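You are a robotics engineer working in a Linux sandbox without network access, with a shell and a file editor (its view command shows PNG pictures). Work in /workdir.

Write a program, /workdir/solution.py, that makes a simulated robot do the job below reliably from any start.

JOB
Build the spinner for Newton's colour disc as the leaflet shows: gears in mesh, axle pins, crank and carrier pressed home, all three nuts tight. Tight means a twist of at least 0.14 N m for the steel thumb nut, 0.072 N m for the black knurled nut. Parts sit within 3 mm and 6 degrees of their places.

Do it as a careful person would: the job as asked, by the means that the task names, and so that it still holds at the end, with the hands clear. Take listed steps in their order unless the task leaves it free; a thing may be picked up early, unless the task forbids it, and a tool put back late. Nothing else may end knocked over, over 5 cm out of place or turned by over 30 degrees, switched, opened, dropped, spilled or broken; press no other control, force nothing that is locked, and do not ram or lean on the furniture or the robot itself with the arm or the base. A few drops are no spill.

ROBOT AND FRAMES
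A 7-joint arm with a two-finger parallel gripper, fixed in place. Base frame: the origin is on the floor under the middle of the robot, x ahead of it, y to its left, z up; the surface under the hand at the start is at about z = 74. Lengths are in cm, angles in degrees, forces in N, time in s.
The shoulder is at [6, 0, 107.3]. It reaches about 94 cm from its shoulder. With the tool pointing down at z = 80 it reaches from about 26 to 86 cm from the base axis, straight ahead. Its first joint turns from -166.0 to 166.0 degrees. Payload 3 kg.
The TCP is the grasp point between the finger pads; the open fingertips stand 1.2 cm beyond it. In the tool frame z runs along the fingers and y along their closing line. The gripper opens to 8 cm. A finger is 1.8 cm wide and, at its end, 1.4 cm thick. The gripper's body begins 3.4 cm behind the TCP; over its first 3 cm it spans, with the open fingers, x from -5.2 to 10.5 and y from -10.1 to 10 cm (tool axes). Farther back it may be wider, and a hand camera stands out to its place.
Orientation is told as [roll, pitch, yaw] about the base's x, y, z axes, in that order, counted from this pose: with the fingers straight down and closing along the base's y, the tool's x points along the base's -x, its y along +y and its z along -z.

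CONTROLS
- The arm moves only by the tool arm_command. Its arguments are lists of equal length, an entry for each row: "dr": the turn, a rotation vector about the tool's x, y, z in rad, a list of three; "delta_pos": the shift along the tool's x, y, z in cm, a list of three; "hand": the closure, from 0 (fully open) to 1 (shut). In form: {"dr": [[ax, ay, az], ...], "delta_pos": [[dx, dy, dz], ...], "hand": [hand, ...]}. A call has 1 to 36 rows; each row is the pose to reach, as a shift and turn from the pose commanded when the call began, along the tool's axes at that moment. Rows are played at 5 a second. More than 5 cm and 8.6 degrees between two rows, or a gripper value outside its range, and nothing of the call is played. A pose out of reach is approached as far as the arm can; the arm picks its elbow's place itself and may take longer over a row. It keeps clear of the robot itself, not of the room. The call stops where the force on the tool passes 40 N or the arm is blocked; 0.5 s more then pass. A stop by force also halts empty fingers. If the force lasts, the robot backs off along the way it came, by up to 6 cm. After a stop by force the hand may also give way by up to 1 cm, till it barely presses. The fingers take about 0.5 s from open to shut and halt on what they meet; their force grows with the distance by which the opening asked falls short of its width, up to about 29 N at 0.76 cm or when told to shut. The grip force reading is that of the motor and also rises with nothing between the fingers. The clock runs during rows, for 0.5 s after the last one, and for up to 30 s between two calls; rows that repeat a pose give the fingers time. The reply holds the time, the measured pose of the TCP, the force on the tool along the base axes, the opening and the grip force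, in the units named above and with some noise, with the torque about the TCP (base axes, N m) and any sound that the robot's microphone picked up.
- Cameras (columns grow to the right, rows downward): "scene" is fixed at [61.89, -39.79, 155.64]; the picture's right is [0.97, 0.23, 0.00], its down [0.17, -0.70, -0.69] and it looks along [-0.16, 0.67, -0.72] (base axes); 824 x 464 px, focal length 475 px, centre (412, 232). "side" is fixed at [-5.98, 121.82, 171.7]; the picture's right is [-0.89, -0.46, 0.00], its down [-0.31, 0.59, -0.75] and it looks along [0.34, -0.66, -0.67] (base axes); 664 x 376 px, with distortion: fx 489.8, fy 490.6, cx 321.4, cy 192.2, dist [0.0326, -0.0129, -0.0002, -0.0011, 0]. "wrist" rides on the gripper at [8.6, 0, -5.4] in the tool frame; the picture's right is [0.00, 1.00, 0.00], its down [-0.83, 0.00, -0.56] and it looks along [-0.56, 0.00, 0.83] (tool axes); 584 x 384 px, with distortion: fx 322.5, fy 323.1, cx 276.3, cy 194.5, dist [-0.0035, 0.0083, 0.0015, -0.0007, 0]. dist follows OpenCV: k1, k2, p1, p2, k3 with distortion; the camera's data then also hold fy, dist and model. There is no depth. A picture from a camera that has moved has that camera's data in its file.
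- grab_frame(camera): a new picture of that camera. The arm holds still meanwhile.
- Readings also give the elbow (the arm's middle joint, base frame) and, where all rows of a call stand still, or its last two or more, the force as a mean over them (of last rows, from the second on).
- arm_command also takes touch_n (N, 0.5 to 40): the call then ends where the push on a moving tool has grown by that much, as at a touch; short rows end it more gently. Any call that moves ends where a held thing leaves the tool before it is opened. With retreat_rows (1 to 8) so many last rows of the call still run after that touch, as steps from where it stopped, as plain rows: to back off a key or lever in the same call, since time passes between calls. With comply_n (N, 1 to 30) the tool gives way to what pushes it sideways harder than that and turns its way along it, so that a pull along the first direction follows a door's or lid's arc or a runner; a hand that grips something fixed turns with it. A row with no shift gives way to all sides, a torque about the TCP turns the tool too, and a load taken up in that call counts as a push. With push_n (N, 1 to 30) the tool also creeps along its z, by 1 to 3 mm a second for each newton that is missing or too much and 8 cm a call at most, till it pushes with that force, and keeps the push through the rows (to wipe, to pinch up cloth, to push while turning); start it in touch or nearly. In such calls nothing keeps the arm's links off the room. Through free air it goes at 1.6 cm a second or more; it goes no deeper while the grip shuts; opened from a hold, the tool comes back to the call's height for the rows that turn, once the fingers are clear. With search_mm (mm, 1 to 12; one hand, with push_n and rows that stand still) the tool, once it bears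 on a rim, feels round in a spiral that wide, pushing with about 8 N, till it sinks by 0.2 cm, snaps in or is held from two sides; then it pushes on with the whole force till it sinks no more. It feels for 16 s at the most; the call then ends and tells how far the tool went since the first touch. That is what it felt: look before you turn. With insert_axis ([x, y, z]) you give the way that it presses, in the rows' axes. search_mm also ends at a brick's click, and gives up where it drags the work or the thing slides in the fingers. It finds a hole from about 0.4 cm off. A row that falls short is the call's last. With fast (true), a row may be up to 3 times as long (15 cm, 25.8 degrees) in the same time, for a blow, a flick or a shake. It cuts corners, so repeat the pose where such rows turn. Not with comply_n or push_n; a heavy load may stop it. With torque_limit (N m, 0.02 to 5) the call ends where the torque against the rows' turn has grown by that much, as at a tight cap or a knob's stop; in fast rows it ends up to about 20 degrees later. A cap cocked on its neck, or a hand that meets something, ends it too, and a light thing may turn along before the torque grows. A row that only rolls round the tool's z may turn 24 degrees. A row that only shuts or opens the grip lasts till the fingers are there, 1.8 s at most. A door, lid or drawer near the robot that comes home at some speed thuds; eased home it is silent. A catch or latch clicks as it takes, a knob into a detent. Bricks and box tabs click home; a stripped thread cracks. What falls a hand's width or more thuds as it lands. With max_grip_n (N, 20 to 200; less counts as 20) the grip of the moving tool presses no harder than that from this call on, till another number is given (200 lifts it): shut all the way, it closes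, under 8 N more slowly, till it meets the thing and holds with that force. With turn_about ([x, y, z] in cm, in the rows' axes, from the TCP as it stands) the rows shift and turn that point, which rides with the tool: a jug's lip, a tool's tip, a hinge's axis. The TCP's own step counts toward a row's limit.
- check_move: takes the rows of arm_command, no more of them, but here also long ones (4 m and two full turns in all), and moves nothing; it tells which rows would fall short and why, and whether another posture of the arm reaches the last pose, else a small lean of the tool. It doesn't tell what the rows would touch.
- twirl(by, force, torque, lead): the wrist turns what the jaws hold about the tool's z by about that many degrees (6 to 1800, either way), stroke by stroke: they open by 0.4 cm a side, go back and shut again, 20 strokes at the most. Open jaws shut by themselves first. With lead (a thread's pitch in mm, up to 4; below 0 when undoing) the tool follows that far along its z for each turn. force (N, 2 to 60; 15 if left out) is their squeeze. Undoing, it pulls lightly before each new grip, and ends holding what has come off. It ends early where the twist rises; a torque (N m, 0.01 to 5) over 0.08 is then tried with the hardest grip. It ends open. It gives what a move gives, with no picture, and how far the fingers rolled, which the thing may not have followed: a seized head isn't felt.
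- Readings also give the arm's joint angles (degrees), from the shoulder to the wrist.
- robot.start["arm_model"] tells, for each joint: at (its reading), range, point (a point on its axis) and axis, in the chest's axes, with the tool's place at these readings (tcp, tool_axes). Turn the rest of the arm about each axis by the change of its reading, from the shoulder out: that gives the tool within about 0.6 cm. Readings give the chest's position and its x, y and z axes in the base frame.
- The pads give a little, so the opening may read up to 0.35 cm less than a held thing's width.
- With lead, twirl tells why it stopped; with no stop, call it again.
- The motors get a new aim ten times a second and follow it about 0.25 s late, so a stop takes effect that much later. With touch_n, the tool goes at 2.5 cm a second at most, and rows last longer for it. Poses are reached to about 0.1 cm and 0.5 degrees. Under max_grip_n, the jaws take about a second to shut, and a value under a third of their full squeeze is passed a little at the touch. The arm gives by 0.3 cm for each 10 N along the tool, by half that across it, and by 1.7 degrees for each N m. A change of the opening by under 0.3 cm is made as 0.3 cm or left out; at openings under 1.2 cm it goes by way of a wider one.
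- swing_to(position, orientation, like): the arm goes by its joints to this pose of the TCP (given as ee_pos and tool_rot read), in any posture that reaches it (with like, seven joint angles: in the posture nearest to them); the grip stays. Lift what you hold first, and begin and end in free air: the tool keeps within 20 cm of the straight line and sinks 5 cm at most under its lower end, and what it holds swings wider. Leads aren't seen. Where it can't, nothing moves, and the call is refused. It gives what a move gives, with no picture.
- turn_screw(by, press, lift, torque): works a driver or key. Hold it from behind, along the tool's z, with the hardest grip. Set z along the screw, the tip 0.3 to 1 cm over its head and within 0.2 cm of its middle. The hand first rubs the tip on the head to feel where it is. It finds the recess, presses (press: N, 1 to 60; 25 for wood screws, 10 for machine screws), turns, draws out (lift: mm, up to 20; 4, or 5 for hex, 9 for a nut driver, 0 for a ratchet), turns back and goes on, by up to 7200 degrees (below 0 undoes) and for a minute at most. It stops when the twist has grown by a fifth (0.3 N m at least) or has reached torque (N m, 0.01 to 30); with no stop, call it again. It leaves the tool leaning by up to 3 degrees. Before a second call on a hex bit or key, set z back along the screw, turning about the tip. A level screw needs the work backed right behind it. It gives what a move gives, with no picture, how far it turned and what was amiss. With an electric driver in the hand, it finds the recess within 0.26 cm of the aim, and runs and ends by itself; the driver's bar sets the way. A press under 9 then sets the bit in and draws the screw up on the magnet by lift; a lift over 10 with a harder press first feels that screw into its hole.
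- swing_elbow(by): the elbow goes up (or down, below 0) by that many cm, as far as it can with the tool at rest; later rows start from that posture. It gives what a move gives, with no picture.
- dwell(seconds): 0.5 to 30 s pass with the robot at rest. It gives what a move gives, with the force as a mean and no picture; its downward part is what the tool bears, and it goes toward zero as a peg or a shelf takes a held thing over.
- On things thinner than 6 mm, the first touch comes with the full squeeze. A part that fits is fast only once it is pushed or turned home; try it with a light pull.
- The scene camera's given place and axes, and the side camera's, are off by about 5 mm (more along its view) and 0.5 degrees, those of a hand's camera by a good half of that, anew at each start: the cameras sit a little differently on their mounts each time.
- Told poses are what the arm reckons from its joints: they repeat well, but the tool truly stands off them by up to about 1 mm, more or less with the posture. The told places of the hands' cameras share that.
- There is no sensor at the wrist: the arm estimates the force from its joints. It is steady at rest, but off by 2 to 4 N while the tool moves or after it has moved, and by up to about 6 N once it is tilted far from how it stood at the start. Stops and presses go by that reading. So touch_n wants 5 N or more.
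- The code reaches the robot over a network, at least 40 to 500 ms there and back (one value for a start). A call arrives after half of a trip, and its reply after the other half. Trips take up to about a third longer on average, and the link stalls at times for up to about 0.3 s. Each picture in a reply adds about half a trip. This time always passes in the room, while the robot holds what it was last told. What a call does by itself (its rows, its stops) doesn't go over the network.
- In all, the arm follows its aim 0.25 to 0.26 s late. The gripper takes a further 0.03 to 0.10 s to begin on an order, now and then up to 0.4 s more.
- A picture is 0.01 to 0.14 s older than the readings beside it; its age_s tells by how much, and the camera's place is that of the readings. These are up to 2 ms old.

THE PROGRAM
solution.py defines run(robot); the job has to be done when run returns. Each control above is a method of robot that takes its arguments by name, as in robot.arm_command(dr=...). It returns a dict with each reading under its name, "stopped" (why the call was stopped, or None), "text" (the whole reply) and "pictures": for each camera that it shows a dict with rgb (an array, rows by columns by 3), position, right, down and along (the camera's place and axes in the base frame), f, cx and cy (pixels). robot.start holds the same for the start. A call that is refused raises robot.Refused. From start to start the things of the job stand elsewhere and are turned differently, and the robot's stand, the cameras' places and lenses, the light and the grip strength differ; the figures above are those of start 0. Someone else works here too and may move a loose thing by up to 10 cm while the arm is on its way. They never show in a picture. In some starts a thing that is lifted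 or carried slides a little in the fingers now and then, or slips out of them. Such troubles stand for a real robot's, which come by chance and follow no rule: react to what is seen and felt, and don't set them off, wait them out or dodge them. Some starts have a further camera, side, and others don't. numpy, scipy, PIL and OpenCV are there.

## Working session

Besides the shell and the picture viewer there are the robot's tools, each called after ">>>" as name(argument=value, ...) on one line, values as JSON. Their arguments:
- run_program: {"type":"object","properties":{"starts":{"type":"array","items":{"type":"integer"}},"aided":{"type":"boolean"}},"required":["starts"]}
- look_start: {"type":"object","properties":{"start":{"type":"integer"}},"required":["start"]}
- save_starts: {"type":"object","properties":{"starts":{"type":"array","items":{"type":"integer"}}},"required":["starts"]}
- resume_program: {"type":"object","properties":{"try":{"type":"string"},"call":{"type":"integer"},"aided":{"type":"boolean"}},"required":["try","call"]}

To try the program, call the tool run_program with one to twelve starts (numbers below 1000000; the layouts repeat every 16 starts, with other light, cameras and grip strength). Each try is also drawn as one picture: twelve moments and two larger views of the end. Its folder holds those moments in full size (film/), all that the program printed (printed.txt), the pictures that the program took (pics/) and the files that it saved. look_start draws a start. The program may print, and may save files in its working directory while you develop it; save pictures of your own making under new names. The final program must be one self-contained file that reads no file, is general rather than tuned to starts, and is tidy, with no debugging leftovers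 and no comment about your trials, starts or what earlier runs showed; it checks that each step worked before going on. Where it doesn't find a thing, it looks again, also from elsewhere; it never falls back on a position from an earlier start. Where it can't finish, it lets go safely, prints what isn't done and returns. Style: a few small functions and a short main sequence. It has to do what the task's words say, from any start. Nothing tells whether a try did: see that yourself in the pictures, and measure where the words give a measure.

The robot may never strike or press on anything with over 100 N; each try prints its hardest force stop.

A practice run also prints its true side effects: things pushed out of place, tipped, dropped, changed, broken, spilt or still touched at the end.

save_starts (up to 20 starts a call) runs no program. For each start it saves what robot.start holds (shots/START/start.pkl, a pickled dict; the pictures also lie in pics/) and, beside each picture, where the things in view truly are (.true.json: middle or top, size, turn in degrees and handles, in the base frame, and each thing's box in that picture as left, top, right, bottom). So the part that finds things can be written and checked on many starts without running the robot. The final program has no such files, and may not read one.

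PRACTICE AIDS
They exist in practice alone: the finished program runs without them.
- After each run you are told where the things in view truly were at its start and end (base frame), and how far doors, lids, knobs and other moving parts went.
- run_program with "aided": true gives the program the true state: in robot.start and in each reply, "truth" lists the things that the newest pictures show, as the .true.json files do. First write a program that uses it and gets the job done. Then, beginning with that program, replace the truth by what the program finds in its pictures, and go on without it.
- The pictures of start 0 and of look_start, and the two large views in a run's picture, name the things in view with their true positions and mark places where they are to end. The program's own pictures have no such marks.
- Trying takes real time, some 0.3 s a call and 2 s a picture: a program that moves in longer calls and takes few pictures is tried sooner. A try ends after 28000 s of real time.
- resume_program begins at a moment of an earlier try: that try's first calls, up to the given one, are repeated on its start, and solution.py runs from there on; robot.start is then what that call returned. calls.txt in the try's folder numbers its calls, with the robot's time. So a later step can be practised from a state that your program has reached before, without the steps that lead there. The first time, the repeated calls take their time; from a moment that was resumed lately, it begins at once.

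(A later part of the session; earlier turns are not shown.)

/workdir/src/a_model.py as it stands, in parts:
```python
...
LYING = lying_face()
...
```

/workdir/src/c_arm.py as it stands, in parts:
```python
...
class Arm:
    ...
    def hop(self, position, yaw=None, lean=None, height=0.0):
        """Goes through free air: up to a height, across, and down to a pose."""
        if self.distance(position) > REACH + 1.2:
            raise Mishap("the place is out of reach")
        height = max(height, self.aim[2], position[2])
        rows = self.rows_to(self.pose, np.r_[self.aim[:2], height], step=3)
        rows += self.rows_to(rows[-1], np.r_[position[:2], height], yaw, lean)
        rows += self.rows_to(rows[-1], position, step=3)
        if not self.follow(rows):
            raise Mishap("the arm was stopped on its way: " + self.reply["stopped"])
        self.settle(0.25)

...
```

>>> run_program(starts=[16,17,18,19,20,21,22,23,25,26,29,30])

```text
start 16: the program ran to its end; ended at 403 s after 255 calls; force stops 0; side effects: none; picture: runs/015_start16/film.png
truly, at the start (base frame, cm): spinner base middle [54.6, 34.7, 78.6], turned 38.0 degrees; pillar middle [66.0, 16.7, 78.5], turned -148.0 degrees; flanged bush middle [72.4, 6.6, 76.9], turned -148.0 degrees; pillar middle [69.2, 11.6, 78.5], turned -148.0 degrees; flanged bush middle [75.6, 1.5, 76.9], turned -148.0 degrees; orange spacer middle [24.5, 51.1, 76.7], turned -137.0 degrees; crank spindle middle [22.5, 64.3, 79.1], turned -47.0 degrees; disc spindle middle [26.9, 42.3, 78.7], turned -32.0 degrees; blue double gear middle [34.1, 51.9, 77.9], turned -47.0 degrees; yellow double gear middle [29.0, 58.8, 77.9], turned -47.0 degrees; bridge bar middle [36.7, 65.9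, 77.5], turned -47.0 degrees; colour disc middle [83.1, 10.3, 77.8], turned -148.0 degrees; axle pin middle [16.3, 59.9, 78.0], turned -137.0 degrees; steel thumb nut middle [60.5, 13.2, 76.9], turned -148.0 degrees; axle pin middle [20.4, 55.5, 78.0], turned -137.0 degrees; steel thumb nut middle [63.7, 8.1, 76.9], turned -148.0 degrees
truly, at the end (base frame, cm): spinner base middle [54.6, 34.7, 78.6], turned 38.0 degrees; pillar middle [63.3, 41.5, 79.0], turned -123.0 degrees; flanged bush middle [72.4, 6.6, 76.9], turned -148.0 degrees; pillar middle [46.0, 27.8, 79.0], turned -147.0 degrees; flanged bush middle [75.6, 1.5, 76.9], turned -148.0 degrees; orange spacer middle [53.0, 33.4, 78.4], turned -170.0 degrees; crank spindle middle [49.9, 30.9, 79.6], turned -102.0 degrees; disc spindle middle [59.4, 38.5, 79.6], turned -52.0 degrees; blue double gear middle [56.2, 35.9, 78.8], turned 65.0 degrees; yellow double gear middle [53.0, 33.4, 79.9], turned -115.0 degrees; bridge bar middle [54.6, 34.6, 81.6], turned -142.0 degrees; colour disc middle [83.1, 10.3, 77.8], turned -148.0 degrees; axle pin middle [53.0, 33.4, 78.5], turned -157.0 degrees; steel thumb nut middle [60.5, 13.2, 76.9], turned -148.0 degrees; axle pin middle [56.2, 35.9, 78.5], turned -175.0 degrees; steel thumb nut middle [63.7, 8.1, 76.9], turned -148.0 degrees
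Not done: dropped bridge

start 17: the program ran to its end; ended at 718 s after 345 calls; force stops 0; side effects: none; picture: runs/015_start17/film.png
truly, at the start (base frame, cm): spinner base middle [56.6, 41.0, 78.6], turned -121.0 degrees; pillar middle [67.8, 24.1, 78.5], turned -123.0 degrees; flanged bush middle [77.8, 17.5, 76.9], turned -123.0 degrees; pillar middle [72.8, 20.8, 78.5], turned -123.0 degrees; flanged bush middle [82.9, 14.2, 76.9], turned -123.0 degrees; orange spacer middle [26.1, 54.4, 76.7], turned -131.0 degrees; crank spindle middle [22.8, 67.3, 79.1], turned -41.0 degrees; disc spindle middle [31.0, 50.1, 79.1], turned -41.0 degrees; blue double gear middle [35.5, 56.1, 77.9], turned -41.0 degrees; yellow double gear middle [29.8, 62.5, 77.9], turned -41.0 degrees; bridge bar middle [36.8, 70.3, 77.5], turned -41.0 degrees; colour disc middle [86.0, 25.3, 77.8], turned -123.0 degrees; axle pin middle [17.1, 62.4, 78.0], turned -131.0 degrees; steel thumb nut middle [64.2, 18.7, 76.9], turned -123.0 degrees; axle pin middle [21.6, 58.4, 78.0], turned -131.0 degrees; steel thumb nut middle [69.3, 15.4, 76.9], turned -123.0 degrees
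truly, at the end (base frame, cm): spinner base middle [56.7, 41.0, 78.6], turned -121.0 degrees; pillar middle [51.0, 31.6, 79.0], turned -107.0 degrees; flanged bush middle [53.5, 35.8, 82.0], turned -120.0 degrees; pillar middle [62.3, 50.4, 79.0], turned -105.0 degrees; flanged bush middle [59.7, 46.3, 82.1], turned -120.0 degrees; orange spacer middle [57.7, 42.7, 78.4], turned -152.0 degrees; crank spindle middle [59.7, 46.2, 79.7], turned -105.0 degrees; disc spindle middle [53.5, 35.8, 79.6], turned -70.0 degrees; blue double gear middle [55.6, 39.3, 78.8], turned -90.0 degrees; yellow double gear middle [57.7, 42.7, 79.9], turned -97.0 degrees; bridge bar middle [56.6, 41.0, 81.6], turned -121.0 degrees; colour disc middle [86.0, 25.3, 77.8], turned -123.0 degrees; axle pin middle [57.7, 42.7, 78.5], turned -123.0 degrees; steel thumb nut middle [51.0, 31.5, 82.6], turned 46.0 degrees; axle pin middle [55.6, 39.2, 78.5], turned -170.0 degrees; steel thumb nut middle [67.3, 25.7, 76.9], turned -102.0 degrees
Not done: dropped thumb nut

start 18: the program ran to its end; ended at 486 s after 268 calls; force stops 0; side effects: none; picture: runs/015_start18/film.png
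truly, at the start (base frame, cm): spinner base middle [53.8, 58.3, 78.6], turned 60.0 degrees; pillar middle [60.6, 35.5, 78.5], turned -146.0 degrees; flanged bush middle [67.3, 25.6, 76.9], turned -146.0 degrees; pillar middle [64.0, 30.6, 78.5], turned -146.0 degrees; flanged bush middle [70.7, 20.6, 76.9], turned -146.0 degrees; orange spacer middle [16.5, 66.8, 76.7], turned -139.0 degrees; crank spindle middle [14.8, 80.0, 79.1], turned -49.0 degrees; disc spindle middle [12.0, 65.1, 78.7], turned -13.0 degrees; blue double gear middle [26.1, 67.3, 77.9], turned -49.0 degrees; yellow double gear middle [21.2, 74.3, 77.9], turned -49.0 degrees; bridge bar middle [29.1, 81.2, 77.5], turned -49.0 degrees; colour disc middle [77.8, 29.7, 77.8], turned -146.0 degrees; axle pin middle [8.6, 75.8, 78.0], turned -139.0 degrees; steel thumb nut middle [55.2, 31.9, 76.9], turned -146.0 degrees; axle pin middle [12.5, 71.3, 78.0], turned -139.0 degrees; steel thumb nut middle [58.6, 26.9, 76.9], turned -146.0 degrees
truly, at the end (base frame, cm): spinner base middle [48.9, 51.3, 78.6], turned 57.0 degrees; pillar middle [60.6, 35.5, 78.5], turned -146.0 degrees; flanged bush middle [67.3, 25.6, 76.9], turned -146.0 degrees; pillar middle [64.0, 30.6, 78.5], turned -146.0 degrees; flanged bush middle [70.7, 20.6, 76.9], turned -146.0 degrees; orange spacer middle [47.7, 49.7, 78.4], turned -168.0 degrees; crank spindle middle [14.9, 80.1, 79.1], turned -48.0 degrees; disc spindle middle [52.2, 56.4, 79.6], turned -33.0 degrees; blue double gear middle [50.0, 53.0, 78.9], turned 57.0 degrees; yellow double gear middle [47.8, 49.7, 79.9], turned -124.0 degrees; bridge bar middle [29.1, 81.3, 77.5], turned -49.0 degrees; colour disc middle [77.8, 29.7, 77.8], turned -146.0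 degrees; axle pin middle [47.8, 49.7, 78.5], turned 143.0 degrees; steel thumb nut middle [55.2, 31.9, 76.9], turned -146.0 degrees; axle pin middle [50.0, 53.0, 78.5], turned -178.0 degrees; steel thumb nut middle [58.6, 26.9, 76.9], turned -146.0 degrees
Not done: the fingers missed their hold

start 19: the program ran to its end; ended at 384 s after 237 calls; force stops 0; side effects: none; picture: runs/015_start19/film.png
truly, at the start (base frame, cm): spinner base middle [46.3, 43.3, 78.6], turned 64.0 degrees; pillar middle [55.8, 20.0, 78.5], turned -131.0 degrees; flanged bush middle [64.9, 12.1, 76.9], turned -131.0 degrees; pillar middle [60.3, 16.1, 78.5], turned -131.0 degrees; flanged bush middle [69.4, 8.2, 76.9], turned -131.0 degrees; orange spacer middle [16.4, 54.3, 76.7], turned -146.0 degrees; crank spindle middle [16.6, 67.6, 79.1], turned -56.0 degrees; disc spindle middle [20.0, 48.9, 79.1], turned -56.0 degrees; blue double gear middle [26.0, 53.5, 77.9], turned -56.0 degrees; yellow double gear middle [22.1, 61.1, 77.9], turned -56.0 degrees; bridge bar middle [30.8, 66.9, 77.5], turned -56.0 degrees; colour disc middle [74.0, 18.8, 77.8], turned -131.0 degrees; axle pin middle [9.8, 64.3, 78.0], turned -146.0 degrees; steel thumb nut middle [51.5, 15.1, 76.9], turned -131.0 degrees; axle pin middle [13.1, 59.3, 78.0], turned -146.0 degrees; steel thumb nut middle [56.1, 11.2, 76.9], turned -131.0 degrees
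truly, at the end (base frame, cm): spinner base middle [46.2, 43.3, 78.6], turned 64.0 degrees; pillar middle [51.0, 53.2, 79.0], turned -112.0 degrees; flanged bush middle [64.8, 12.1, 76.9], turned -131.0 degrees; pillar middle [41.5, 33.4, 79.0], turned -123.0 degrees; flanged bush middle [69.4, 8.2, 76.9], turned -131.0 degrees; orange spacer middle [45.3, 41.5, 78.4], turned -177.0 degrees; crank spindle middle [43.6, 37.8, 79.6], turned -114.0 degrees; disc spindle middle [48.9, 48.8, 79.6], turned -84.0 degrees; blue double gear middle [47.1, 45.1, 78.9], turned 36.0 degrees; yellow double gear middle [45.3, 41.5, 79.8], turned -118.0 degrees; bridge bar middle [56.5, 38.3, 74.3], turned -109.0 degrees; colour disc middle [74.0, 18.8, 77.8], turned -131.0 degrees; axle pin middle [45.4, 41.5, 78.5], turned 150.0 degrees; steel thumb nut middle [51.5, 15.1, 76.9], turned -131.0 degrees; axle pin middle [47.1, 45.1, 78.5], turned -165.0 degrees; steel thumb nut middle [56.0, 11.2, 76.9], turned -131.0 degrees
Not done: dropped bridge

start 20: the program ran to its end; ended at 396 s after 247 calls; force stops 0; side effects: none; picture: runs/015_start20/film.png
truly, at the start (base frame, cm): spinner base middle [50.7, 39.7, 78.6], turned 27.0 degrees; pillar middle [64.6, 21.9, 78.5], turned -146.0 degrees; flanged bush middle [71.3, 11.9, 76.9], turned -146.0 degrees; pillar middle [67.9, 16.9, 78.5], turned -146.0 degrees; flanged bush middle [74.6, 6.9, 76.9], turned -146.0 degrees; orange spacer middle [15.1, 54.0, 76.7], turned -140.0 degrees; crank spindle middle [13.9, 67.2, 79.1], turned -50.0 degrees; disc spindle middle [19.3, 49.0, 79.1], turned -50.0 degrees; blue double gear middle [24.7, 54.1, 77.9], turned -50.0 degrees; yellow double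 gear middle [20.1, 61.3, 77.9], turned -50.0 degrees; bridge bar middle [28.2, 68.0, 77.5], turned -50.0 degrees; colour disc middle [81.8, 15.9, 77.8], turned -146.0 degrees; axle pin middle [7.5, 63.2, 78.0], turned -140.0 degrees; steel thumb nut middle [59.2, 18.3, 76.9], turned -146.0 degrees; axle pin middle [11.3, 58.6, 78.0], turned -140.0 degrees; steel thumb nut middle [62.5, 13.3, 76.9], turned -146.0 degrees
truly, at the end (base frame, cm): spinner base middle [50.7, 39.7, 78.6], turned 27.0 degrees; pillar middle [60.5, 44.8, 79.0], turned -130.0 degrees; flanged bush middle [71.2, 11.9, 76.9], turned -146.0 degrees; pillar middle [40.9, 34.6, 79.0], turned -160.0 degrees; flanged bush middle [74.6, 6.9, 76.9], turned -146.0 degrees; orange spacer middle [48.9, 38.7, 78.4], turned -158.0 degrees; crank spindle middle [45.3, 36.9, 79.6], turned -125.0 degrees; disc spindle middle [56.1, 42.4, 79.6], turned -95.0 degrees; blue double gear middle [52.5, 40.6, 78.9], turned 29.0 degrees; yellow double gear middle [48.9, 38.8, 79.8], turned -154.0 degrees; bridge bar middle [59.1, 23.7, 75.3], turned -146.0 degrees; colour disc middle [81.8, 15.9, 77.8], turned -146.0 degrees; axle pin middle [48.9, 38.7, 78.5], turned 114.0 degrees; steel thumb nut middle [59.2, 18.3, 76.9], turned -146.0 degrees; axle pin middle [52.5, 40.6, 78.5], turned -171.0 degrees; steel thumb nut middle [62.5, 13.3, 76.9], turned -146.0 degrees
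Not done: dropped bridge

start 21: the program ran to its end; ended at 90 s after 48 calls; force stops 0; side effects: none; picture: runs/015_start21/film.png
truly, at the start (base frame, cm): spinner base middle [47.3, 53.9, 78.6], turned -58.0 degrees; pillar middle [58.0, 29.1, 78.5], turned -144.0 degrees; flanged bush middle [65.1, 19.4, 76.9], turned -144.0 degrees; pillar middle [61.5, 24.2, 78.5], turned -144.0 degrees; flanged bush middle [68.6, 14.5, 76.9], turned -144.0 degrees; orange spacer middle [20.1, 65.9, 76.7], turned -126.0 degrees; crank spindle middle [15.6, 78.4, 79.1], turned -36.0 degrees; disc spindle middle [25.4, 62.1, 79.1], turned -36.0 degrees; blue double gear middle [29.4, 68.5, 77.9], turned -36.0 degrees; yellow double gear middle [23.1, 74.2, 77.9], turned -36.0 degrees; bridge bar middle [29.2, 82.8, 77.5], turned -36.0 degrees; colour disc middle [75.4, 23.8, 77.8], turned -144.0 degrees; axle pin middle [10.4, 72.9, 78.0], turned -126.0 degrees; steel thumb nut middle [52.8, 25.3, 76.9], turned -144.0 degrees; axle pin middle [15.3, 69.4, 78.0], turned -126.0 degrees; steel thumb nut middle [56.3, 20.4, 76.9], turned -144.0 degrees
truly, at the end (base frame, cm): spinner base middle [47.3, 53.9, 78.6], turned -58.0 degrees; pillar middle [58.0, 29.1, 78.5], turned -144.0 degrees; flanged bush middle [65.1, 19.4, 76.9], turned -144.0 degrees; pillar middle [61.5, 24.2, 78.5], turned -144.0 degrees; flanged bush middle [68.6, 14.5, 76.9], turned -144.0 degrees; orange spacer middle [20.1, 65.9, 76.7], turned -126.0 degrees; crank spindle middle [15.6, 78.4, 79.1], turned -36.0 degrees; disc spindle middle [25.4, 62.1, 79.1], turned -36.0 degrees; blue double gear middle [29.4, 68.5, 77.9], turned -36.0 degrees; yellow double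 gear middle [23.1, 74.2, 77.9], turned -36.0 degrees; bridge bar middle [29.2, 82.8, 77.5], turned -36.0 degrees; colour disc middle [75.4, 23.8, 77.8], turned -144.0 degrees; axle pin middle [10.4, 72.9, 78.0], turned -126.0 degrees; steel thumb nut middle [52.8, 25.3, 76.9], turned -144.0 degrees; axle pin middle [50.2, 48.3, 77.3], turned -156.0 degrees; steel thumb nut middle [56.3, 20.4, 76.9], turned -144.0 degrees
Not done: dropped axle pin

start 22: the program ran to its end; ended at 318 s after 169 calls; force stops 0; side effects: none; picture: runs/015_start22/film.png
truly, at the start (base frame, cm): spinner base middle [43.7, 50.6, 78.6], turned 128.0 degrees; pillar middle [54.1, 26.8, 78.5], turned -132.0 degrees; flanged bush middle [63.0, 18.7, 76.9], turned -132.0 degrees; pillar middle [58.6, 22.7, 78.5], turned -132.0 degrees; flanged bush middle [67.4, 14.6, 76.9], turned -132.0 degrees; orange spacer middle [8.5, 59.6, 76.7], turned -123.0 degrees; crank spindle middle [3.5, 71.9, 79.1], turned -33.0 degrees; disc spindle middle [14.0, 56.1, 79.1], turned -33.0 degrees; blue double gear middle [17.7, 62.6, 77.9], turned -33.0 degrees; yellow double gear middle [11.1, 68.1, 77.9], turned -33.0 degrees; bridge bar middle [16.9, 76.9, 77.5], turned -33.0 degrees; colour disc middle [72.3, 25.1, 77.8], turned -132.0 degrees; axle pin middle [-1.5, 66.2, 78.0], turned -123.0 degrees; steel thumb nut middle [49.8, 22.0, 76.9], turned -132.0 degrees; axle pin middle [3.5, 62.9, 78.0], turned -123.0 degrees; steel thumb nut middle [54.2, 17.9, 76.9], turned -132.0 degrees
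truly, at the end (base frame, cm): spinner base middle [43.7, 50.6, 78.6], turned 128.0 degrees; pillar middle [54.1, 26.8, 78.5], turned -132.0 degrees; flanged bush middle [63.0, 18.7, 76.9], turned -132.0 degrees; pillar middle [58.6, 22.7, 78.5], turned -132.0 degrees; flanged bush middle [67.4, 14.6, 76.9], turned -132.0 degrees; orange spacer middle [14.9, 57.6, 76.7], turned -124.0 degrees; crank spindle middle [3.5, 72.0, 79.1], turned -33.0 degrees; disc spindle middle [40.0, 55.3, 79.6], turned -70.0 degrees; blue double gear middle [17.7, 62.6, 77.9], turned -33.0 degrees; yellow double gear middle [11.1, 68.1, 77.9], turned -33.0 degrees; bridge bar middle [16.9, 76.9, 77.5], turned -33.0 degrees; colour disc middle [72.3, 25.1, 77.8], turned -132.0 degrees; axle pin middle [45.0, 49.0, 78.5], turned 154.0 degrees; steel thumb nut middle [49.8, 22.0, 76.9], turned -132.0 degrees; axle pin middle [42.5, 52.2, 78.5], turned -160.0 degrees; steel thumb nut middle [54.2, 17.9, 76.9], turned -132.0 degrees
Not done: dropped spacer

start 23: the program ran to its end; ended at 454 s after 257 calls; force stops 0; side effects: none; picture: runs/015_start23/film.png
truly, at the start (base frame, cm): spinner base middle [41.9, 38.6, 78.6], turned 18.0 degrees; pillar middle [59.0, 18.6, 78.5], turned -120.0 degrees; flanged bush middle [69.4, 12.7, 76.9], turned -120.0 degrees; pillar middle [64.2, 15.7, 78.5], turned -120.0 degrees; flanged bush middle [74.7, 9.7, 76.9], turned -120.0 degrees; orange spacer middle [14.5, 55.7, 76.7], turned -138.0 degrees; crank spindle middle [12.6, 68.9, 79.1], turned -48.0 degrees; disc spindle middle [18.9, 50.9, 79.1], turned -48.0 degrees; blue double gear middle [24.1, 56.3, 77.9], turned -48.0 degrees; yellow double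 gear middle [19.1, 63.2, 77.9], turned -48.0 degrees; bridge bar middle [26.9, 70.3, 77.5], turned -48.0 degrees; colour disc middle [77.1, 21.0, 77.8], turned -120.0 degrees; axle pin middle [6.4, 64.5, 78.0], turned -138.0 degrees; steel thumb nut middle [55.8, 13.0, 76.9], turned -120.0 degrees; axle pin middle [10.5, 60.1, 78.0], turned -138.0 degrees; steel thumb nut middle [61.0, 10.0, 76.9], turned -120.0 degrees
truly, at the end (base frame, cm): spinner base middle [41.9, 38.6, 78.6], turned 18.0 degrees; pillar middle [52.4, 42.0, 79.0], turned -118.0 degrees; flanged bush middle [69.4, 12.7, 76.9], turned -120.0 degrees; pillar middle [31.4, 35.3, 79.0], turned -148.0 degrees; flanged bush middle [74.7, 9.7, 76.9], turned -120.0 degrees; crank spindle middle [36.1, 36.8, 79.6], turned -138.0 degrees; disc spindle middle [47.7, 40.5, 79.6], turned -103.0 degrees; blue double gear middle [43.8, 39.2, 78.9], turned 44.0 degrees; yellow double gear middle [39.9, 38.0, 79.9], turned -161.0 degrees; bridge bar middle [41.8, 38.6, 81.6], turned -163.0 degrees; colour disc middle [77.1, 21.0, 77.8], turned -120.0 degrees; axle pin middle [40.0, 38.0, 78.5], turned 103.0 degrees; steel thumb nut middle [55.8, 13.0, 76.9], turned -120.0 degrees; axle pin middle [43.8, 39.2, 78.5], turned 178.0 degrees; steel thumb nut middle [61.0, 10.0, 76.9], turned -120.0 degrees; red crank middle [63.5, 24.7, 78.4], turned -30.0 degrees
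Not done: dropped bridge

start 25: the program ran to its end; ended at 427 s after 267 calls; force stops 0; side effects: none; picture: runs/015_start25/film.png
truly, at the start (base frame, cm): spinner base middle [67.8, 37.0, 78.6], turned 59.0 degrees; pillar middle [78.0, 19.2, 78.5], turned -153.0 degrees; flanged bush middle [83.4, 8.5, 76.9], turned -153.0 degrees; pillar middle [80.7, 13.9, 78.5], turned -153.0 degrees; flanged bush middle [86.2, 3.2, 76.9], turned -153.0 degrees; orange spacer middle [39.6, 46.1, 76.7], turned -110.0 degrees; crank spindle middle [31.8, 56.9, 79.1], turned -20.0 degrees; disc spindle middle [37.5, 42.2, 78.7], turned -14.0 degrees; blue double gear middle [47.8, 51.1, 77.9], turned -20.0 degrees; yellow double gear middle [40.2, 54.9, 77.9], turned -20.0 degrees; bridge bar middle [43.8, 64.8, 77.5], turned -20.0 degrees; colour disc middle [94.4, 11.3, 77.8], turned -153.0 degrees; axle pin middle [28.3, 50.2, 78.0], turned -110.0 degrees; steel thumb nut middle [72.2, 16.2, 76.9], turned -153.0 degrees; axle pin middle [34.0, 48.2, 78.0], turned -110.0 degrees; steel thumb nut middle [74.9, 10.9, 76.9], turned -153.0 degrees
truly, at the end (base frame, cm): spinner base middle [65.0, 34.2, 78.6], turned 53.0 degrees; pillar middle [71.6, 43.1, 79.0], turned -125.0 degrees; flanged bush middle [83.4, 8.5, 76.9], turned -153.0 degrees; pillar middle [58.4, 25.4, 79.0], turned -135.0 degrees; flanged bush middle [86.2, 3.2, 76.9], turned -153.0 degrees; orange spacer middle [63.8, 32.6, 78.4], turned -138.0 degrees; crank spindle middle [61.3, 29.4, 79.6], turned -87.0 degrees; disc spindle middle [68.6, 39.1, 79.6], turned -21.0 degrees; blue double gear middle [66.2, 35.9, 78.9], turned 84.0 degrees; yellow double gear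 middle [63.8, 32.6, 79.9], turned -102.0 degrees; bridge bar middle [65.0, 34.2, 81.6], turned -127.0 degrees; colour disc middle [94.4, 11.3, 77.8], turned -153.0 degrees; axle pin middle [63.8, 32.6, 78.5], turned -141.0 degrees; steel thumb nut middle [72.2, 16.2, 76.9], turned -153.0 degrees; axle pin middle [66.2, 35.9, 78.5], turned 170.0 degrees; steel thumb nut middle [74.9, 10.9, 76.9], turned -153.0 degrees
Not done: dropped bridge

start 26: the program ran to its end; ended at 414 s after 270 calls; force stops 0; side effects: none; picture: runs/015_start26/film.png
truly, at the start (base frame, cm): spinner base middle [54.9, 46.9, 78.6], turned -54.0 degrees; pillar middle [60.7, 20.0, 78.5], turned -129.0 degrees; flanged bush middle [70.0, 12.4, 76.9], turned -129.0 degrees; pillar middle [65.4, 16.2, 78.5], turned -129.0 degrees; flanged bush middle [74.7, 8.7, 76.9], turned -129.0 degrees; orange spacer middle [21.8, 60.5, 76.7], turned -138.0 degrees; crank spindle middle [20.1, 73.7, 79.1], turned -48.0 degrees; disc spindle middle [26.1, 55.6, 79.1], turned -48.0 degrees; blue double gear middle [31.4, 61.0, 77.9], turned -48.0 degrees; yellow double gear middle [26.5, 68.0, 77.9], turned -48.0 degrees; bridge bar middle [34.3, 75.0, 77.5], turned -48.0 degrees; colour disc middle [78.9, 19.4, 77.8], turned -129.0 degrees; axle pin middle [13.8, 69.4, 78.0], turned -138.0 degrees; steel thumb nut middle [56.6, 15.0, 76.9], turned -129.0 degrees; axle pin middle [17.8, 65.0, 78.0], turned -138.0 degrees; steel thumb nut middle [61.3, 11.2, 76.9], turned -129.0 degrees
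truly, at the end (base frame, cm): spinner base middle [54.9, 46.9, 78.6], turned -54.0 degrees; pillar middle [61.4, 37.9, 79.0], turned -99.0 degrees; flanged bush middle [70.0, 12.4, 76.9], turned -129.0 degrees; pillar middle [48.5, 55.9, 79.0], turned -87.0 degrees; flanged bush middle [74.7, 8.7, 76.9], turned -129.0 degrees; crank spindle middle [51.4, 51.8, 79.6], turned -68.0 degrees; disc spindle middle [58.5, 42.0, 79.6], turned -88.0 degrees; blue double gear middle [56.1, 45.2, 78.9], turned -26.0 degrees; yellow double gear middle [53.7, 48.5, 79.9], turned -52.0 degrees; bridge bar middle [34.3, 75.1, 77.5], turned -48.0 degrees; colour disc middle [78.9, 19.4, 77.8], turned -129.0 degrees; axle pin middle [53.8, 48.5, 78.5], turned 152.0 degrees; steel thumb nut middle [56.6, 14.9, 76.9], turned -129.0 degrees; axle pin middle [56.1, 45.3, 78.5], turned -178.0 degrees; steel thumb nut middle [61.3, 11.2, 76.9], turned -129.0 degrees; red crank middle [66.1, 25.3, 78.4], turned -39.0 degrees
Not done: the fingers missed their hold

start 29: the program ran to its end; ended at 576 s after 298 calls; force stops 1, the hardest at 50 N; side effects: none; picture: runs/015_start29/film.png
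truly, at the start (base frame, cm): spinner base middle [69.1, 44.1, 78.6], turned -151.0 degrees; pillar middle [70.2, 21.9, 78.5], turned -134.0 degrees; flanged bush middle [78.8, 13.6, 76.9], turned -134.0 degrees; pillar middle [74.5, 17.7, 78.5], turned -134.0 degrees; flanged bush middle [83.2, 9.4, 76.9], turned -134.0 degrees; orange spacer middle [33.2, 57.6, 76.7], turned -138.0 degrees; crank spindle middle [31.5, 70.8, 79.1], turned -48.0 degrees; disc spindle middle [34.4, 49.6, 78.7], turned 167.0 degrees; blue double gear middle [42.8, 58.1, 77.9], turned -48.0 degrees; yellow double gear middle [37.9, 65.1, 77.9], turned -48.0 degrees; bridge bar middle [45.7, 72.1, 77.5], turned -48.0 degrees; colour disc middle [88.3, 19.8, 77.8], turned -134.0 degrees; axle pin middle [25.2, 66.6, 78.0], turned -138.0 degrees; steel thumb nut middle [65.7, 17.2, 76.9], turned -134.0 degrees; axle pin middle [29.2, 62.1, 78.0], turned -138.0 degrees; steel thumb nut middle [70.0, 13.1, 76.9], turned -134.0 degrees
truly, at the end (base frame, cm): spinner base middle [60.5, 38.6, 78.6], turned -149.0 degrees; pillar middle [51.1, 32.8, 79.0], turned -126.0 degrees; flanged bush middle [78.9, 13.6, 76.9], turned -134.0 degrees; pillar middle [69.8, 44.3, 79.0], turned -153.0 degrees; flanged bush middle [83.2, 9.4, 76.9], turned -134.0 degrees; orange spacer middle [62.2, 39.6, 78.4], turned -165.0 degrees; crank spindle middle [65.6, 41.7, 79.6], turned -108.0 degrees; disc spindle middle [55.3, 35.4, 79.6], turned 134.0 degrees; blue double gear middle [58.8, 37.5, 78.9], turned -115.0 degrees; yellow double gear middle [62.2, 39.6, 79.9], turned -124.0 degrees; bridge bar middle [45.8, 72.1, 77.5], turned -48.0 degrees; colour disc middle [88.3, 19.8, 77.8], turned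 -134.0 degrees; axle pin middle [62.2, 39.6, 78.5], turned -164.0 degrees; steel thumb nut middle [65.7, 17.2, 76.9], turned -134.0 degrees; axle pin middle [58.7, 37.5, 78.5], turned 177.0 degrees; steel thumb nut middle [70.0, 13.0, 76.9], turned -134.0 degrees
Not done: the fingers missed their hold

start 30: the program ran to its end; ended at 700 s after 328 calls; force stops 0; side effects: sp bridge is still touched; picture: runs/015_start30/film.png
truly, at the start (base frame, cm): spinner base middle [56.5, 43.2, 78.6], turned -77.0 degrees; pillar middle [70.0, 22.0, 78.5], turned -129.0 degrees; flanged bush middle [79.3, 14.4, 76.9], turned -129.0 degrees; pillar middle [74.6, 18.2, 78.5], turned -129.0 degrees; flanged bush middle [83.9, 10.6, 76.9], turned -129.0 degrees; orange spacer middle [20.4, 51.4, 76.7], turned -138.0 degrees; crank spindle middle [18.6, 64.6, 79.1], turned -48.0 degrees; disc spindle middle [24.7, 46.6, 79.1], turned -48.0 degrees; blue double gear middle [30.0, 52.0, 77.9], turned -48.0 degrees; yellow double gear middle [25.0, 59.0, 77.9], turned -48.0 degrees; bridge bar middle [32.8, 66.0, 77.5], turned -48.0 degrees; colour disc middle [88.2, 21.4, 77.8], turned -129.0 degrees; axle pin middle [12.4, 60.4, 78.0], turned -138.0 degrees; steel thumb nut middle [65.9, 17.0, 76.9], turned -129.0 degrees; axle pin middle [16.4, 55.9, 78.0], turned -138.0 degrees; steel thumb nut middle [70.5, 13.2, 76.9], turned -129.0 degrees
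truly, at the end (base frame, cm): spinner base middle [56.5, 43.2, 78.6], turned -77.0 degrees; pillar middle [58.9, 32.5, 79.0], turned -130.0 degrees; flanged bush middle [79.3, 14.4, 76.9], turned -129.0 degrees; pillar middle [54.2, 54.0, 79.0], turned -115.0 degrees; flanged bush middle [83.9, 10.6, 76.9], turned -129.0 degrees; crank spindle middle [55.2, 49.2, 79.6], turned -65.0 degrees; disc spindle middle [57.9, 37.3, 79.6], turned -13.0 degrees; blue double gear middle [57.0, 41.3, 78.8], turned -77.0 degrees; yellow double gear middle [56.2, 45.2, 79.9], turned -42.0 degrees; bridge bar middle [56.0, 44.6, 93.7], turned -77.0 degrees; colour disc middle [88.2, 21.4, 77.8], turned -129.0 degrees; axle pin middle [56.1, 45.2, 78.5], turned 144.0 degrees; steel thumb nut middle [65.9, 17.0, 76.9], turned -129.0 degrees; axle pin middle [57.0, 41.3, 78.5], turned 174.0 degrees; steel thumb nut middle [70.5, 13.2, 76.9], turned -129.0 degrees; red crank middle [75.4, 27.3, 78.4], turned -39.0 degrees
Not done: the part does not enter
```

```bash
cd /workdir
for s in 16 19 20 23 25 26 29 30; do echo "## $s"; awk '/== bridge/{f=1} f' runs/015_start$s/log.txt | grep -v "board \[" | sed 's/the commanded pose is now the measured one//; s/the arm was stopped on its way: //' | cut -c1-170 | head -13; done
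```

```text
## 16
== bridge #230 t=359.0
  bridge seen [-0.04  0.05  0.01] 0.85 yaw 68
  grip 2.71 [-0.4  0.  -0.2] hold([0.03 0.04],1.63,-180.0)
  in hand [0.   0.01] rise -0.11 turn -0.02 score 0.46 open 2.71
    base [ 1.86 -0.01  0.78] 0.12 of 0.19
  SEEK base [54.81 34.74 38.27] [ 0.09  0.01 -0.03] 0.64 0.91
  MISHAP the part has left the fingers [54.77 34.77 93.93] 8.0 #242 t=382.2 
== bridge #245 t=385.6
  bridge seen [-1.09  0.47  1.3 ] 0.03 yaw 68
  bridge seen [ 0.74  0.9  13.6 ] 0.03 yaw -22
NOT DONE dropped bridge
## 19
== bridge #208 t=338.5
  bridge seen [0.03 0.02 0.01] 0.88 yaw 54
  grip 2.72 [-0.3 -2.2  3.2] hold([-0.01 -0.02],1.61,-180.0)
  in hand [-0.    0.03] rise -0.03 turn -0.06 score 0.60 open 2.72
    base [ 0.8  -0.3   0.91] 0.27 of 0.18
  SEEK base [46.28 43.16 63.99] [-0.   -0.11 -0.07] 0.77 0.86
  MISHAP the part has left the fingers [46.27 43.2  94.01] 8.0 #224 t=364.2 
== bridge #227 t=367.8
  bridge seen [-0.87  0.67  3.16] 0.03 yaw 54
  bridge seen [ 0.92  0.65 13.52] 0.03 yaw -36
NOT DONE dropped bridge
## 20
== bridge #218 t=347.2
  bridge seen [0.02 0.02 0.08] 0.89 yaw 58
  grip 2.71 [ 0.6  1.6 -0.4] hold([-0.07  0.02],1.61,-180.0)
  in hand [0.   0.01] rise -0.04 turn -0.12 score 0.54 open 2.71
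    base [-0.08  0.02  0.11] 0.38 of 0.08
  SEEK base [50.63 39.64 27.21] [-0.1  -0.07 -0.03] 0.78 0.93
  MISHAP the part has left the fingers [50.62 39.68 93.96] 7.99 #234 t=374.6 
== bridge #237 t=378.1
  bridge seen [-1.07  0.56  1.38] 0.03 yaw 58
  bridge seen [-0.05 -0.57  0.45] 0.03 yaw -32
NOT DONE dropped bridge
## 23
== bridge #228 t=400.1
  bridge seen [-0.05  0.04 -0.09] 0.86 yaw 59
  grip 2.71 [-0.9 -2.2  0.4] hold([-0.06 -0.03],1.64,-180.0)
  in hand [0.   0.04] rise 0.04 turn 0.16 score 0.61 open 2.71
    base [-0.    0.   -0.06] 0.14 of 0.03
  SEEK base [42.11 38.7  17.55] [0.06 0.05 0.04] 0.65 0.96
  MISHAP the part has left the fingers [42.01 38.75 94.09] 7.97 #244 t=429.9 
== bridge #247 t=433.9
  bridge seen [-1.01  0.59  3.34] 0.03 yaw 59
  bridge seen [ 0.78  0.83 13.77] 0.03 yaw -31
NOT DONE dropped bridge
## 25
== bridge #242 t=381.4
  bridge seen [-0.05  0.02 -0.01] 0.92 yaw 100
  grip 2.76 [-0.6  1.3 -0.3] hold([-0.    0.03],1.58,-180.0)
  in hand [-0.  0.] rise 0.09 turn -0.11 score 0.46 open 2.76
    base [ 0.34  0.48 -0.01] 0.12 of 0.02
  SEEK base [64.89 34.09 53.08] [-0.15 -0.22  0.1 ] 0.67 0.91
  MISHAP the part has left the fingers [64.94 34.06 93.95] 7.94 #254 t=405.6 
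== bridge #257 t=409.1
  bridge seen [-1.12  0.11  1.29] 0.03 yaw 100
  bridge seen [ 0.25 -0.61 -0.27] 0.03 yaw 10
NOT DONE dropped bridge
## 26
== bridge #224 t=353.7
  MISS 2.32 #230 t=363.4 
  MISHAP the fingers missed their hold [26.51 68.03 77.72] 2.32 #230 t=363.4 
== bridge #233 t=367.2
  MISS 2.32 #238 t=373.9 
  MISHAP the fingers missed their hold [26.48 68.01 77.66] 2.32 #238 t=373.9 
== bridge #241 t=377.8
  MISS 2.32 #247 t=385.3 
  MISHAP the fingers missed their hold [26.52 68.15 77.7 ] 2.32 #247 t=385.3 
== bridge #250 t=389.1
  MISS 2.32 #259 t=399.1 
  MISHAP the fingers missed their hold [26.5  68.15 77.63] 2.32 #259 t=399.1 
== bridge #262 t=403.0
## 29
== bridge #254 t=500.2
  MISS 2.38 #259 t=512.8 stops so far: 1, the hardest at 50 N
  MISHAP the fingers missed their hold [38.13 65.03 77.72] 2.38 #259 t=512.8 stops so far: 1, the hardest at 50 N
== bridge #262 t=517.7
  MISS 2.38 #267 t=526.1 stops so far: 1, the hardest at 50 N
  MISHAP the fingers missed their hold [38.07 65.05 77.71] 2.38 #267 t=526.1 stops so far: 1, the hardest at 50 N
== bridge #270 t=531.0
  MISS 2.38 #276 t=540.7 stops so far: 1, the hardest at 50 N
  MISHAP the fingers missed their hold [38.1  65.02 77.69] 2.38 #276 t=540.7 stops so far: 1, the hardest at 50 N
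== bridge #279 t=545.7
  MISS 2.38 #287 t=557.6 stops so far: 1, the hardest at 50 N
  MISHAP the fingers missed their hold [38.13 65.06 77.65] 2.38 #287 t=557.6 stops so far: 1, the hardest at 50 N
== bridge #290 t=562.5
## 30
== bridge #228 t=370.9
  bridge seen [-0.02  0.07  0.02] 0.89 yaw 64
  grip 2.75 [0.6 1.  0.2] hold([0.01 0.05],1.63,-180.0)
  in hand [0.   0.07] rise 0.02 turn -0.37 score 0.55 open 2.75
    base [-0.26  1.3   0.3 ] 0.56 of 0.12
  lower [0.01 0.01 3.01] [0.7 0.3 0.2] #243 t=395.9 stop 5: touch
  search [0.1 0.6 7.2] #244 t=413.2 went: [0.15, 0.19, 0.01]
  lower [0.26 0.29 3.  ] [1.4 0.4 1.2] #245 t=414.5 stop 3: touch
  wiggle [2.6 0.4 7.2] #246 t=418.6 
  lower [0.28 0.31 3.  ] [0.9 0.7 1.7] #247 t=420.0 stop 4: touch
  search [-1.4  0.1  6.2] #248 t=437.3 went: [0.2, 0.23, 0.01]
  lower [0.52 0.47 3.  ] [ 0.8  0.6 -0.9] #249 t=438.5 stop 3: touch
  wiggle [1.9 0.8 5.7] #250 t=442.6 
```

```bash
cd /workdir && for s in 17 18 21 22; do echo "## $s"; grep -B3 -A3 -m2 "MISHAP\|MISS" runs/015_start$s/log.txt | sed 's/the commanded pose is now the measured one//; s/the arm was stopped on its way: //' | cut -c1-190 | head -12; done; echo; echo slides; for s in 16 17 18 19 20 21 22 23 25 26 29 30; do python3 - $s <<'E'
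import sys,re
s=sys.argv[1]; part=None; out=[]
for l in open(f'runs/015_start{s}/log.txt'):
    if l.startswith('=='): part=l[3:l.index('#')].strip()
    m=re.search(r'in hand \[(.*?)\] rise (\S+) turn (\S+) score (\S+)',l)
    if m and part!='axle pin': out.append(f"{part[:5]}:{float(m[2]):.1f}/{m[4][1:]}")
print(s,' '.join(out))
E
done
```

```text
## 17
  lower [ 0.11 -0.02  0.28] [-0.7 -0.6 -1.3] #276 t=453.9 stop 16: touch
    base [-0.02  0.03  0.01] 0.99 of 0.27
  seated [-0.   -0.06] rise 0.31 score 0.57 True
  MISHAP the part is not in its seat [59.77 46.21 92.5 ] 8.02 #280 t=457.5 
== bush #283 t=461.1
  bush seen [-0.03  0.09  0.01] 0.55 yaw 48
  grip 1.9 [ 0.7 -0.7 -1. ] hold([0.02 0.11],1.94,-180.0)
--
    nut board [-0.    0.02  0.03] 0.76 of 0.67
  thumb nut seen [-0.05  0.    0.  ] 0.88 yaw 43
  grip 2.13 [ 0.8 -1.3 -1.8] hold([0.04 0.11],1.48,-90.0)
  MISHAP stopped in row 9: the held thing left the tool;  [66.29 30.41 93.99] 0.0 #332 t=697.6 heard: thud | stop 9: the held thing left the tool [meas]
## 18
  press [-0.01  0.11  0.31] [-8.3 -6.3 28.1] #62 t=136.1 
    base [ 0.01 -0.03 -0.02] 0.98 of 0.84
  seated [0.   0.01] rise 0.47 score 0.71 False
  MISHAP the part is not in its seat [49.97 53.02 89.47] 8.0 #68 t=142.9 
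== axle pin #71 t=147.5
  axle pin seen [-0.03  0.04  0.  ] 0.68 yaw 51
  grip 0.6 [-0.8  1.  -0.2] hold([0.05 0.  ],2.58,-45.0)
--
  press [0.   0.11 0.28] [-10.3  -7.1  29.7] #108 t=210.9 
    base [ 0.03  0.02 -0.02] 0.98 of 0.84
  seated [0.   0.02] rise 0.41 score 0.67 False
  MISHAP the part is not in its seat [47.7  49.6  89.17] 8.0 #113 t=217.2 
## 21
    gear board [ 0.09 -0.01 -0.02] 1.00 of 0.29
  axle pin seen [-0.03  0.04  0.01] 0.51 yaw 47
  grip 0.59 [-2.  -0.6 -0.1] hold([-0.02  0.  ],2.42,-165.0)
  MISHAP stopped in row 16: the held thing left the tool;  [48.4  52.24 94.1 ] 0.0 #35 t=68.5 heard: thud | stop 16: the held thing left the tool [meas]
== axle pin #38 t=72.4
    gear board [-0.01  0.06 -0.03] 0.98 of 0.29
  axle pin seen [ 0.74 -0.4   0.  ] 0.06 yaw 47
## 22
  press [0.05 0.06 0.35] [-9.6 -9.8 31.2] #39 t=90.3 
    base [ 0.01 -0.    0.03] 0.95 of 0.81
  seated [ 0.   -0.01] rise 0.41 score 0.70 False
  MISHAP the part is not in its seat [42.47 52.23 89.3 ] 7.98 #44 t=96.6 
== axle pin #47 t=101.4
  axle pin seen [0.02 0.01 0.01] 0.74 yaw 43
  grip 0.59 [-0.5  1.1  0.2] hold([0.03 0.  ],2.58,-330.0)
--
  press [0.04 0.1  0.48] [ -7.8 -11.3  29.8] #65 t=131.2 
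    base [-0.   -0.01  0.02] 0.94 of 0.80
  seated [ 0.   -0.01] rise 0.50 score 0.72 False
  MISHAP the part is not in its seat [42.56 52.24 89.17] 8.01 #70 t=137.9 

slides
16 disc :-0.0/.49 space:-0.0/.62 blue :-0.8/.30 yello:0.0/.42 crank:0.0/.62 pilla:-0.0/.75 pilla:-0.1/.86 bridg:-0.1/.46
17 disc :-0.1/.44 space:-0.0/.67 blue :-0.1/.51 yello:-0.1/.56 crank:-0.1/.67 pilla:0.0/.84 pilla:0.0/.79 bridg:-0.1/.64 bush:-0.0/.82 bush:-0.1/.86 bush:-0.1/.84 thumb:0.0/.59
18 disc :-0.0/.33 space:0.1/.63 blue :-0.6/.56 yello:0.0/.44
19 disc :-0.8/.23 space:0.0/.61 blue :-0.7/.21 yello:-0.1/.45 crank:0.0/.49 pilla:-0.1/.78 pilla:-0.1/.77 bridg:-0.0/.60
20 disc :0.1/.39 space:-0.0/.60 blue :-0.1/.27 yello:-0.0/.39 crank:0.0/.54 pilla:0.0/.86 pilla:-0.1/.79 bridg:-0.0/.54
21 
22 disc :0.0/.34
23 disc :0.1/.25 space:0.1/.65 blue :-1.0/.23 yello:0.1/.23 crank:0.1/.32 pilla:-0.0/.70 pilla:-0.0/.55 bridg:0.0/.61
25 disc :-0.0/.49 space:0.0/.69 blue :0.0/.30 yello:0.0/.50 crank:0.1/.59 pilla:-0.0/.88 pilla:-0.0/.91 bridg:0.1/.46
26 disc :0.0/.29 space:0.1/.70 blue :-0.0/.36 yello:-0.0/.28 crank:-0.0/.48 pilla:0.0/.15 pilla:0.0/.17
29 disc :-0.0/.34 space:0.0/.60 blue :0.1/.37 yello:0.0/.43 crank:0.1/.54 pilla:-0.0/.74 pilla:0.0/.85
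30 disc :-0.1/.32 space:-0.0/.67 blue :-0.1/.44 yello:-0.0/.51 crank:0.0/.54 pilla:-0.1/.73 pilla:0.0/.77 bridg:0.0/.55 bridg:0.0/.59 bridg:0.0/.55 bridg:-0.1/.60 bridg:0.0/.62
```

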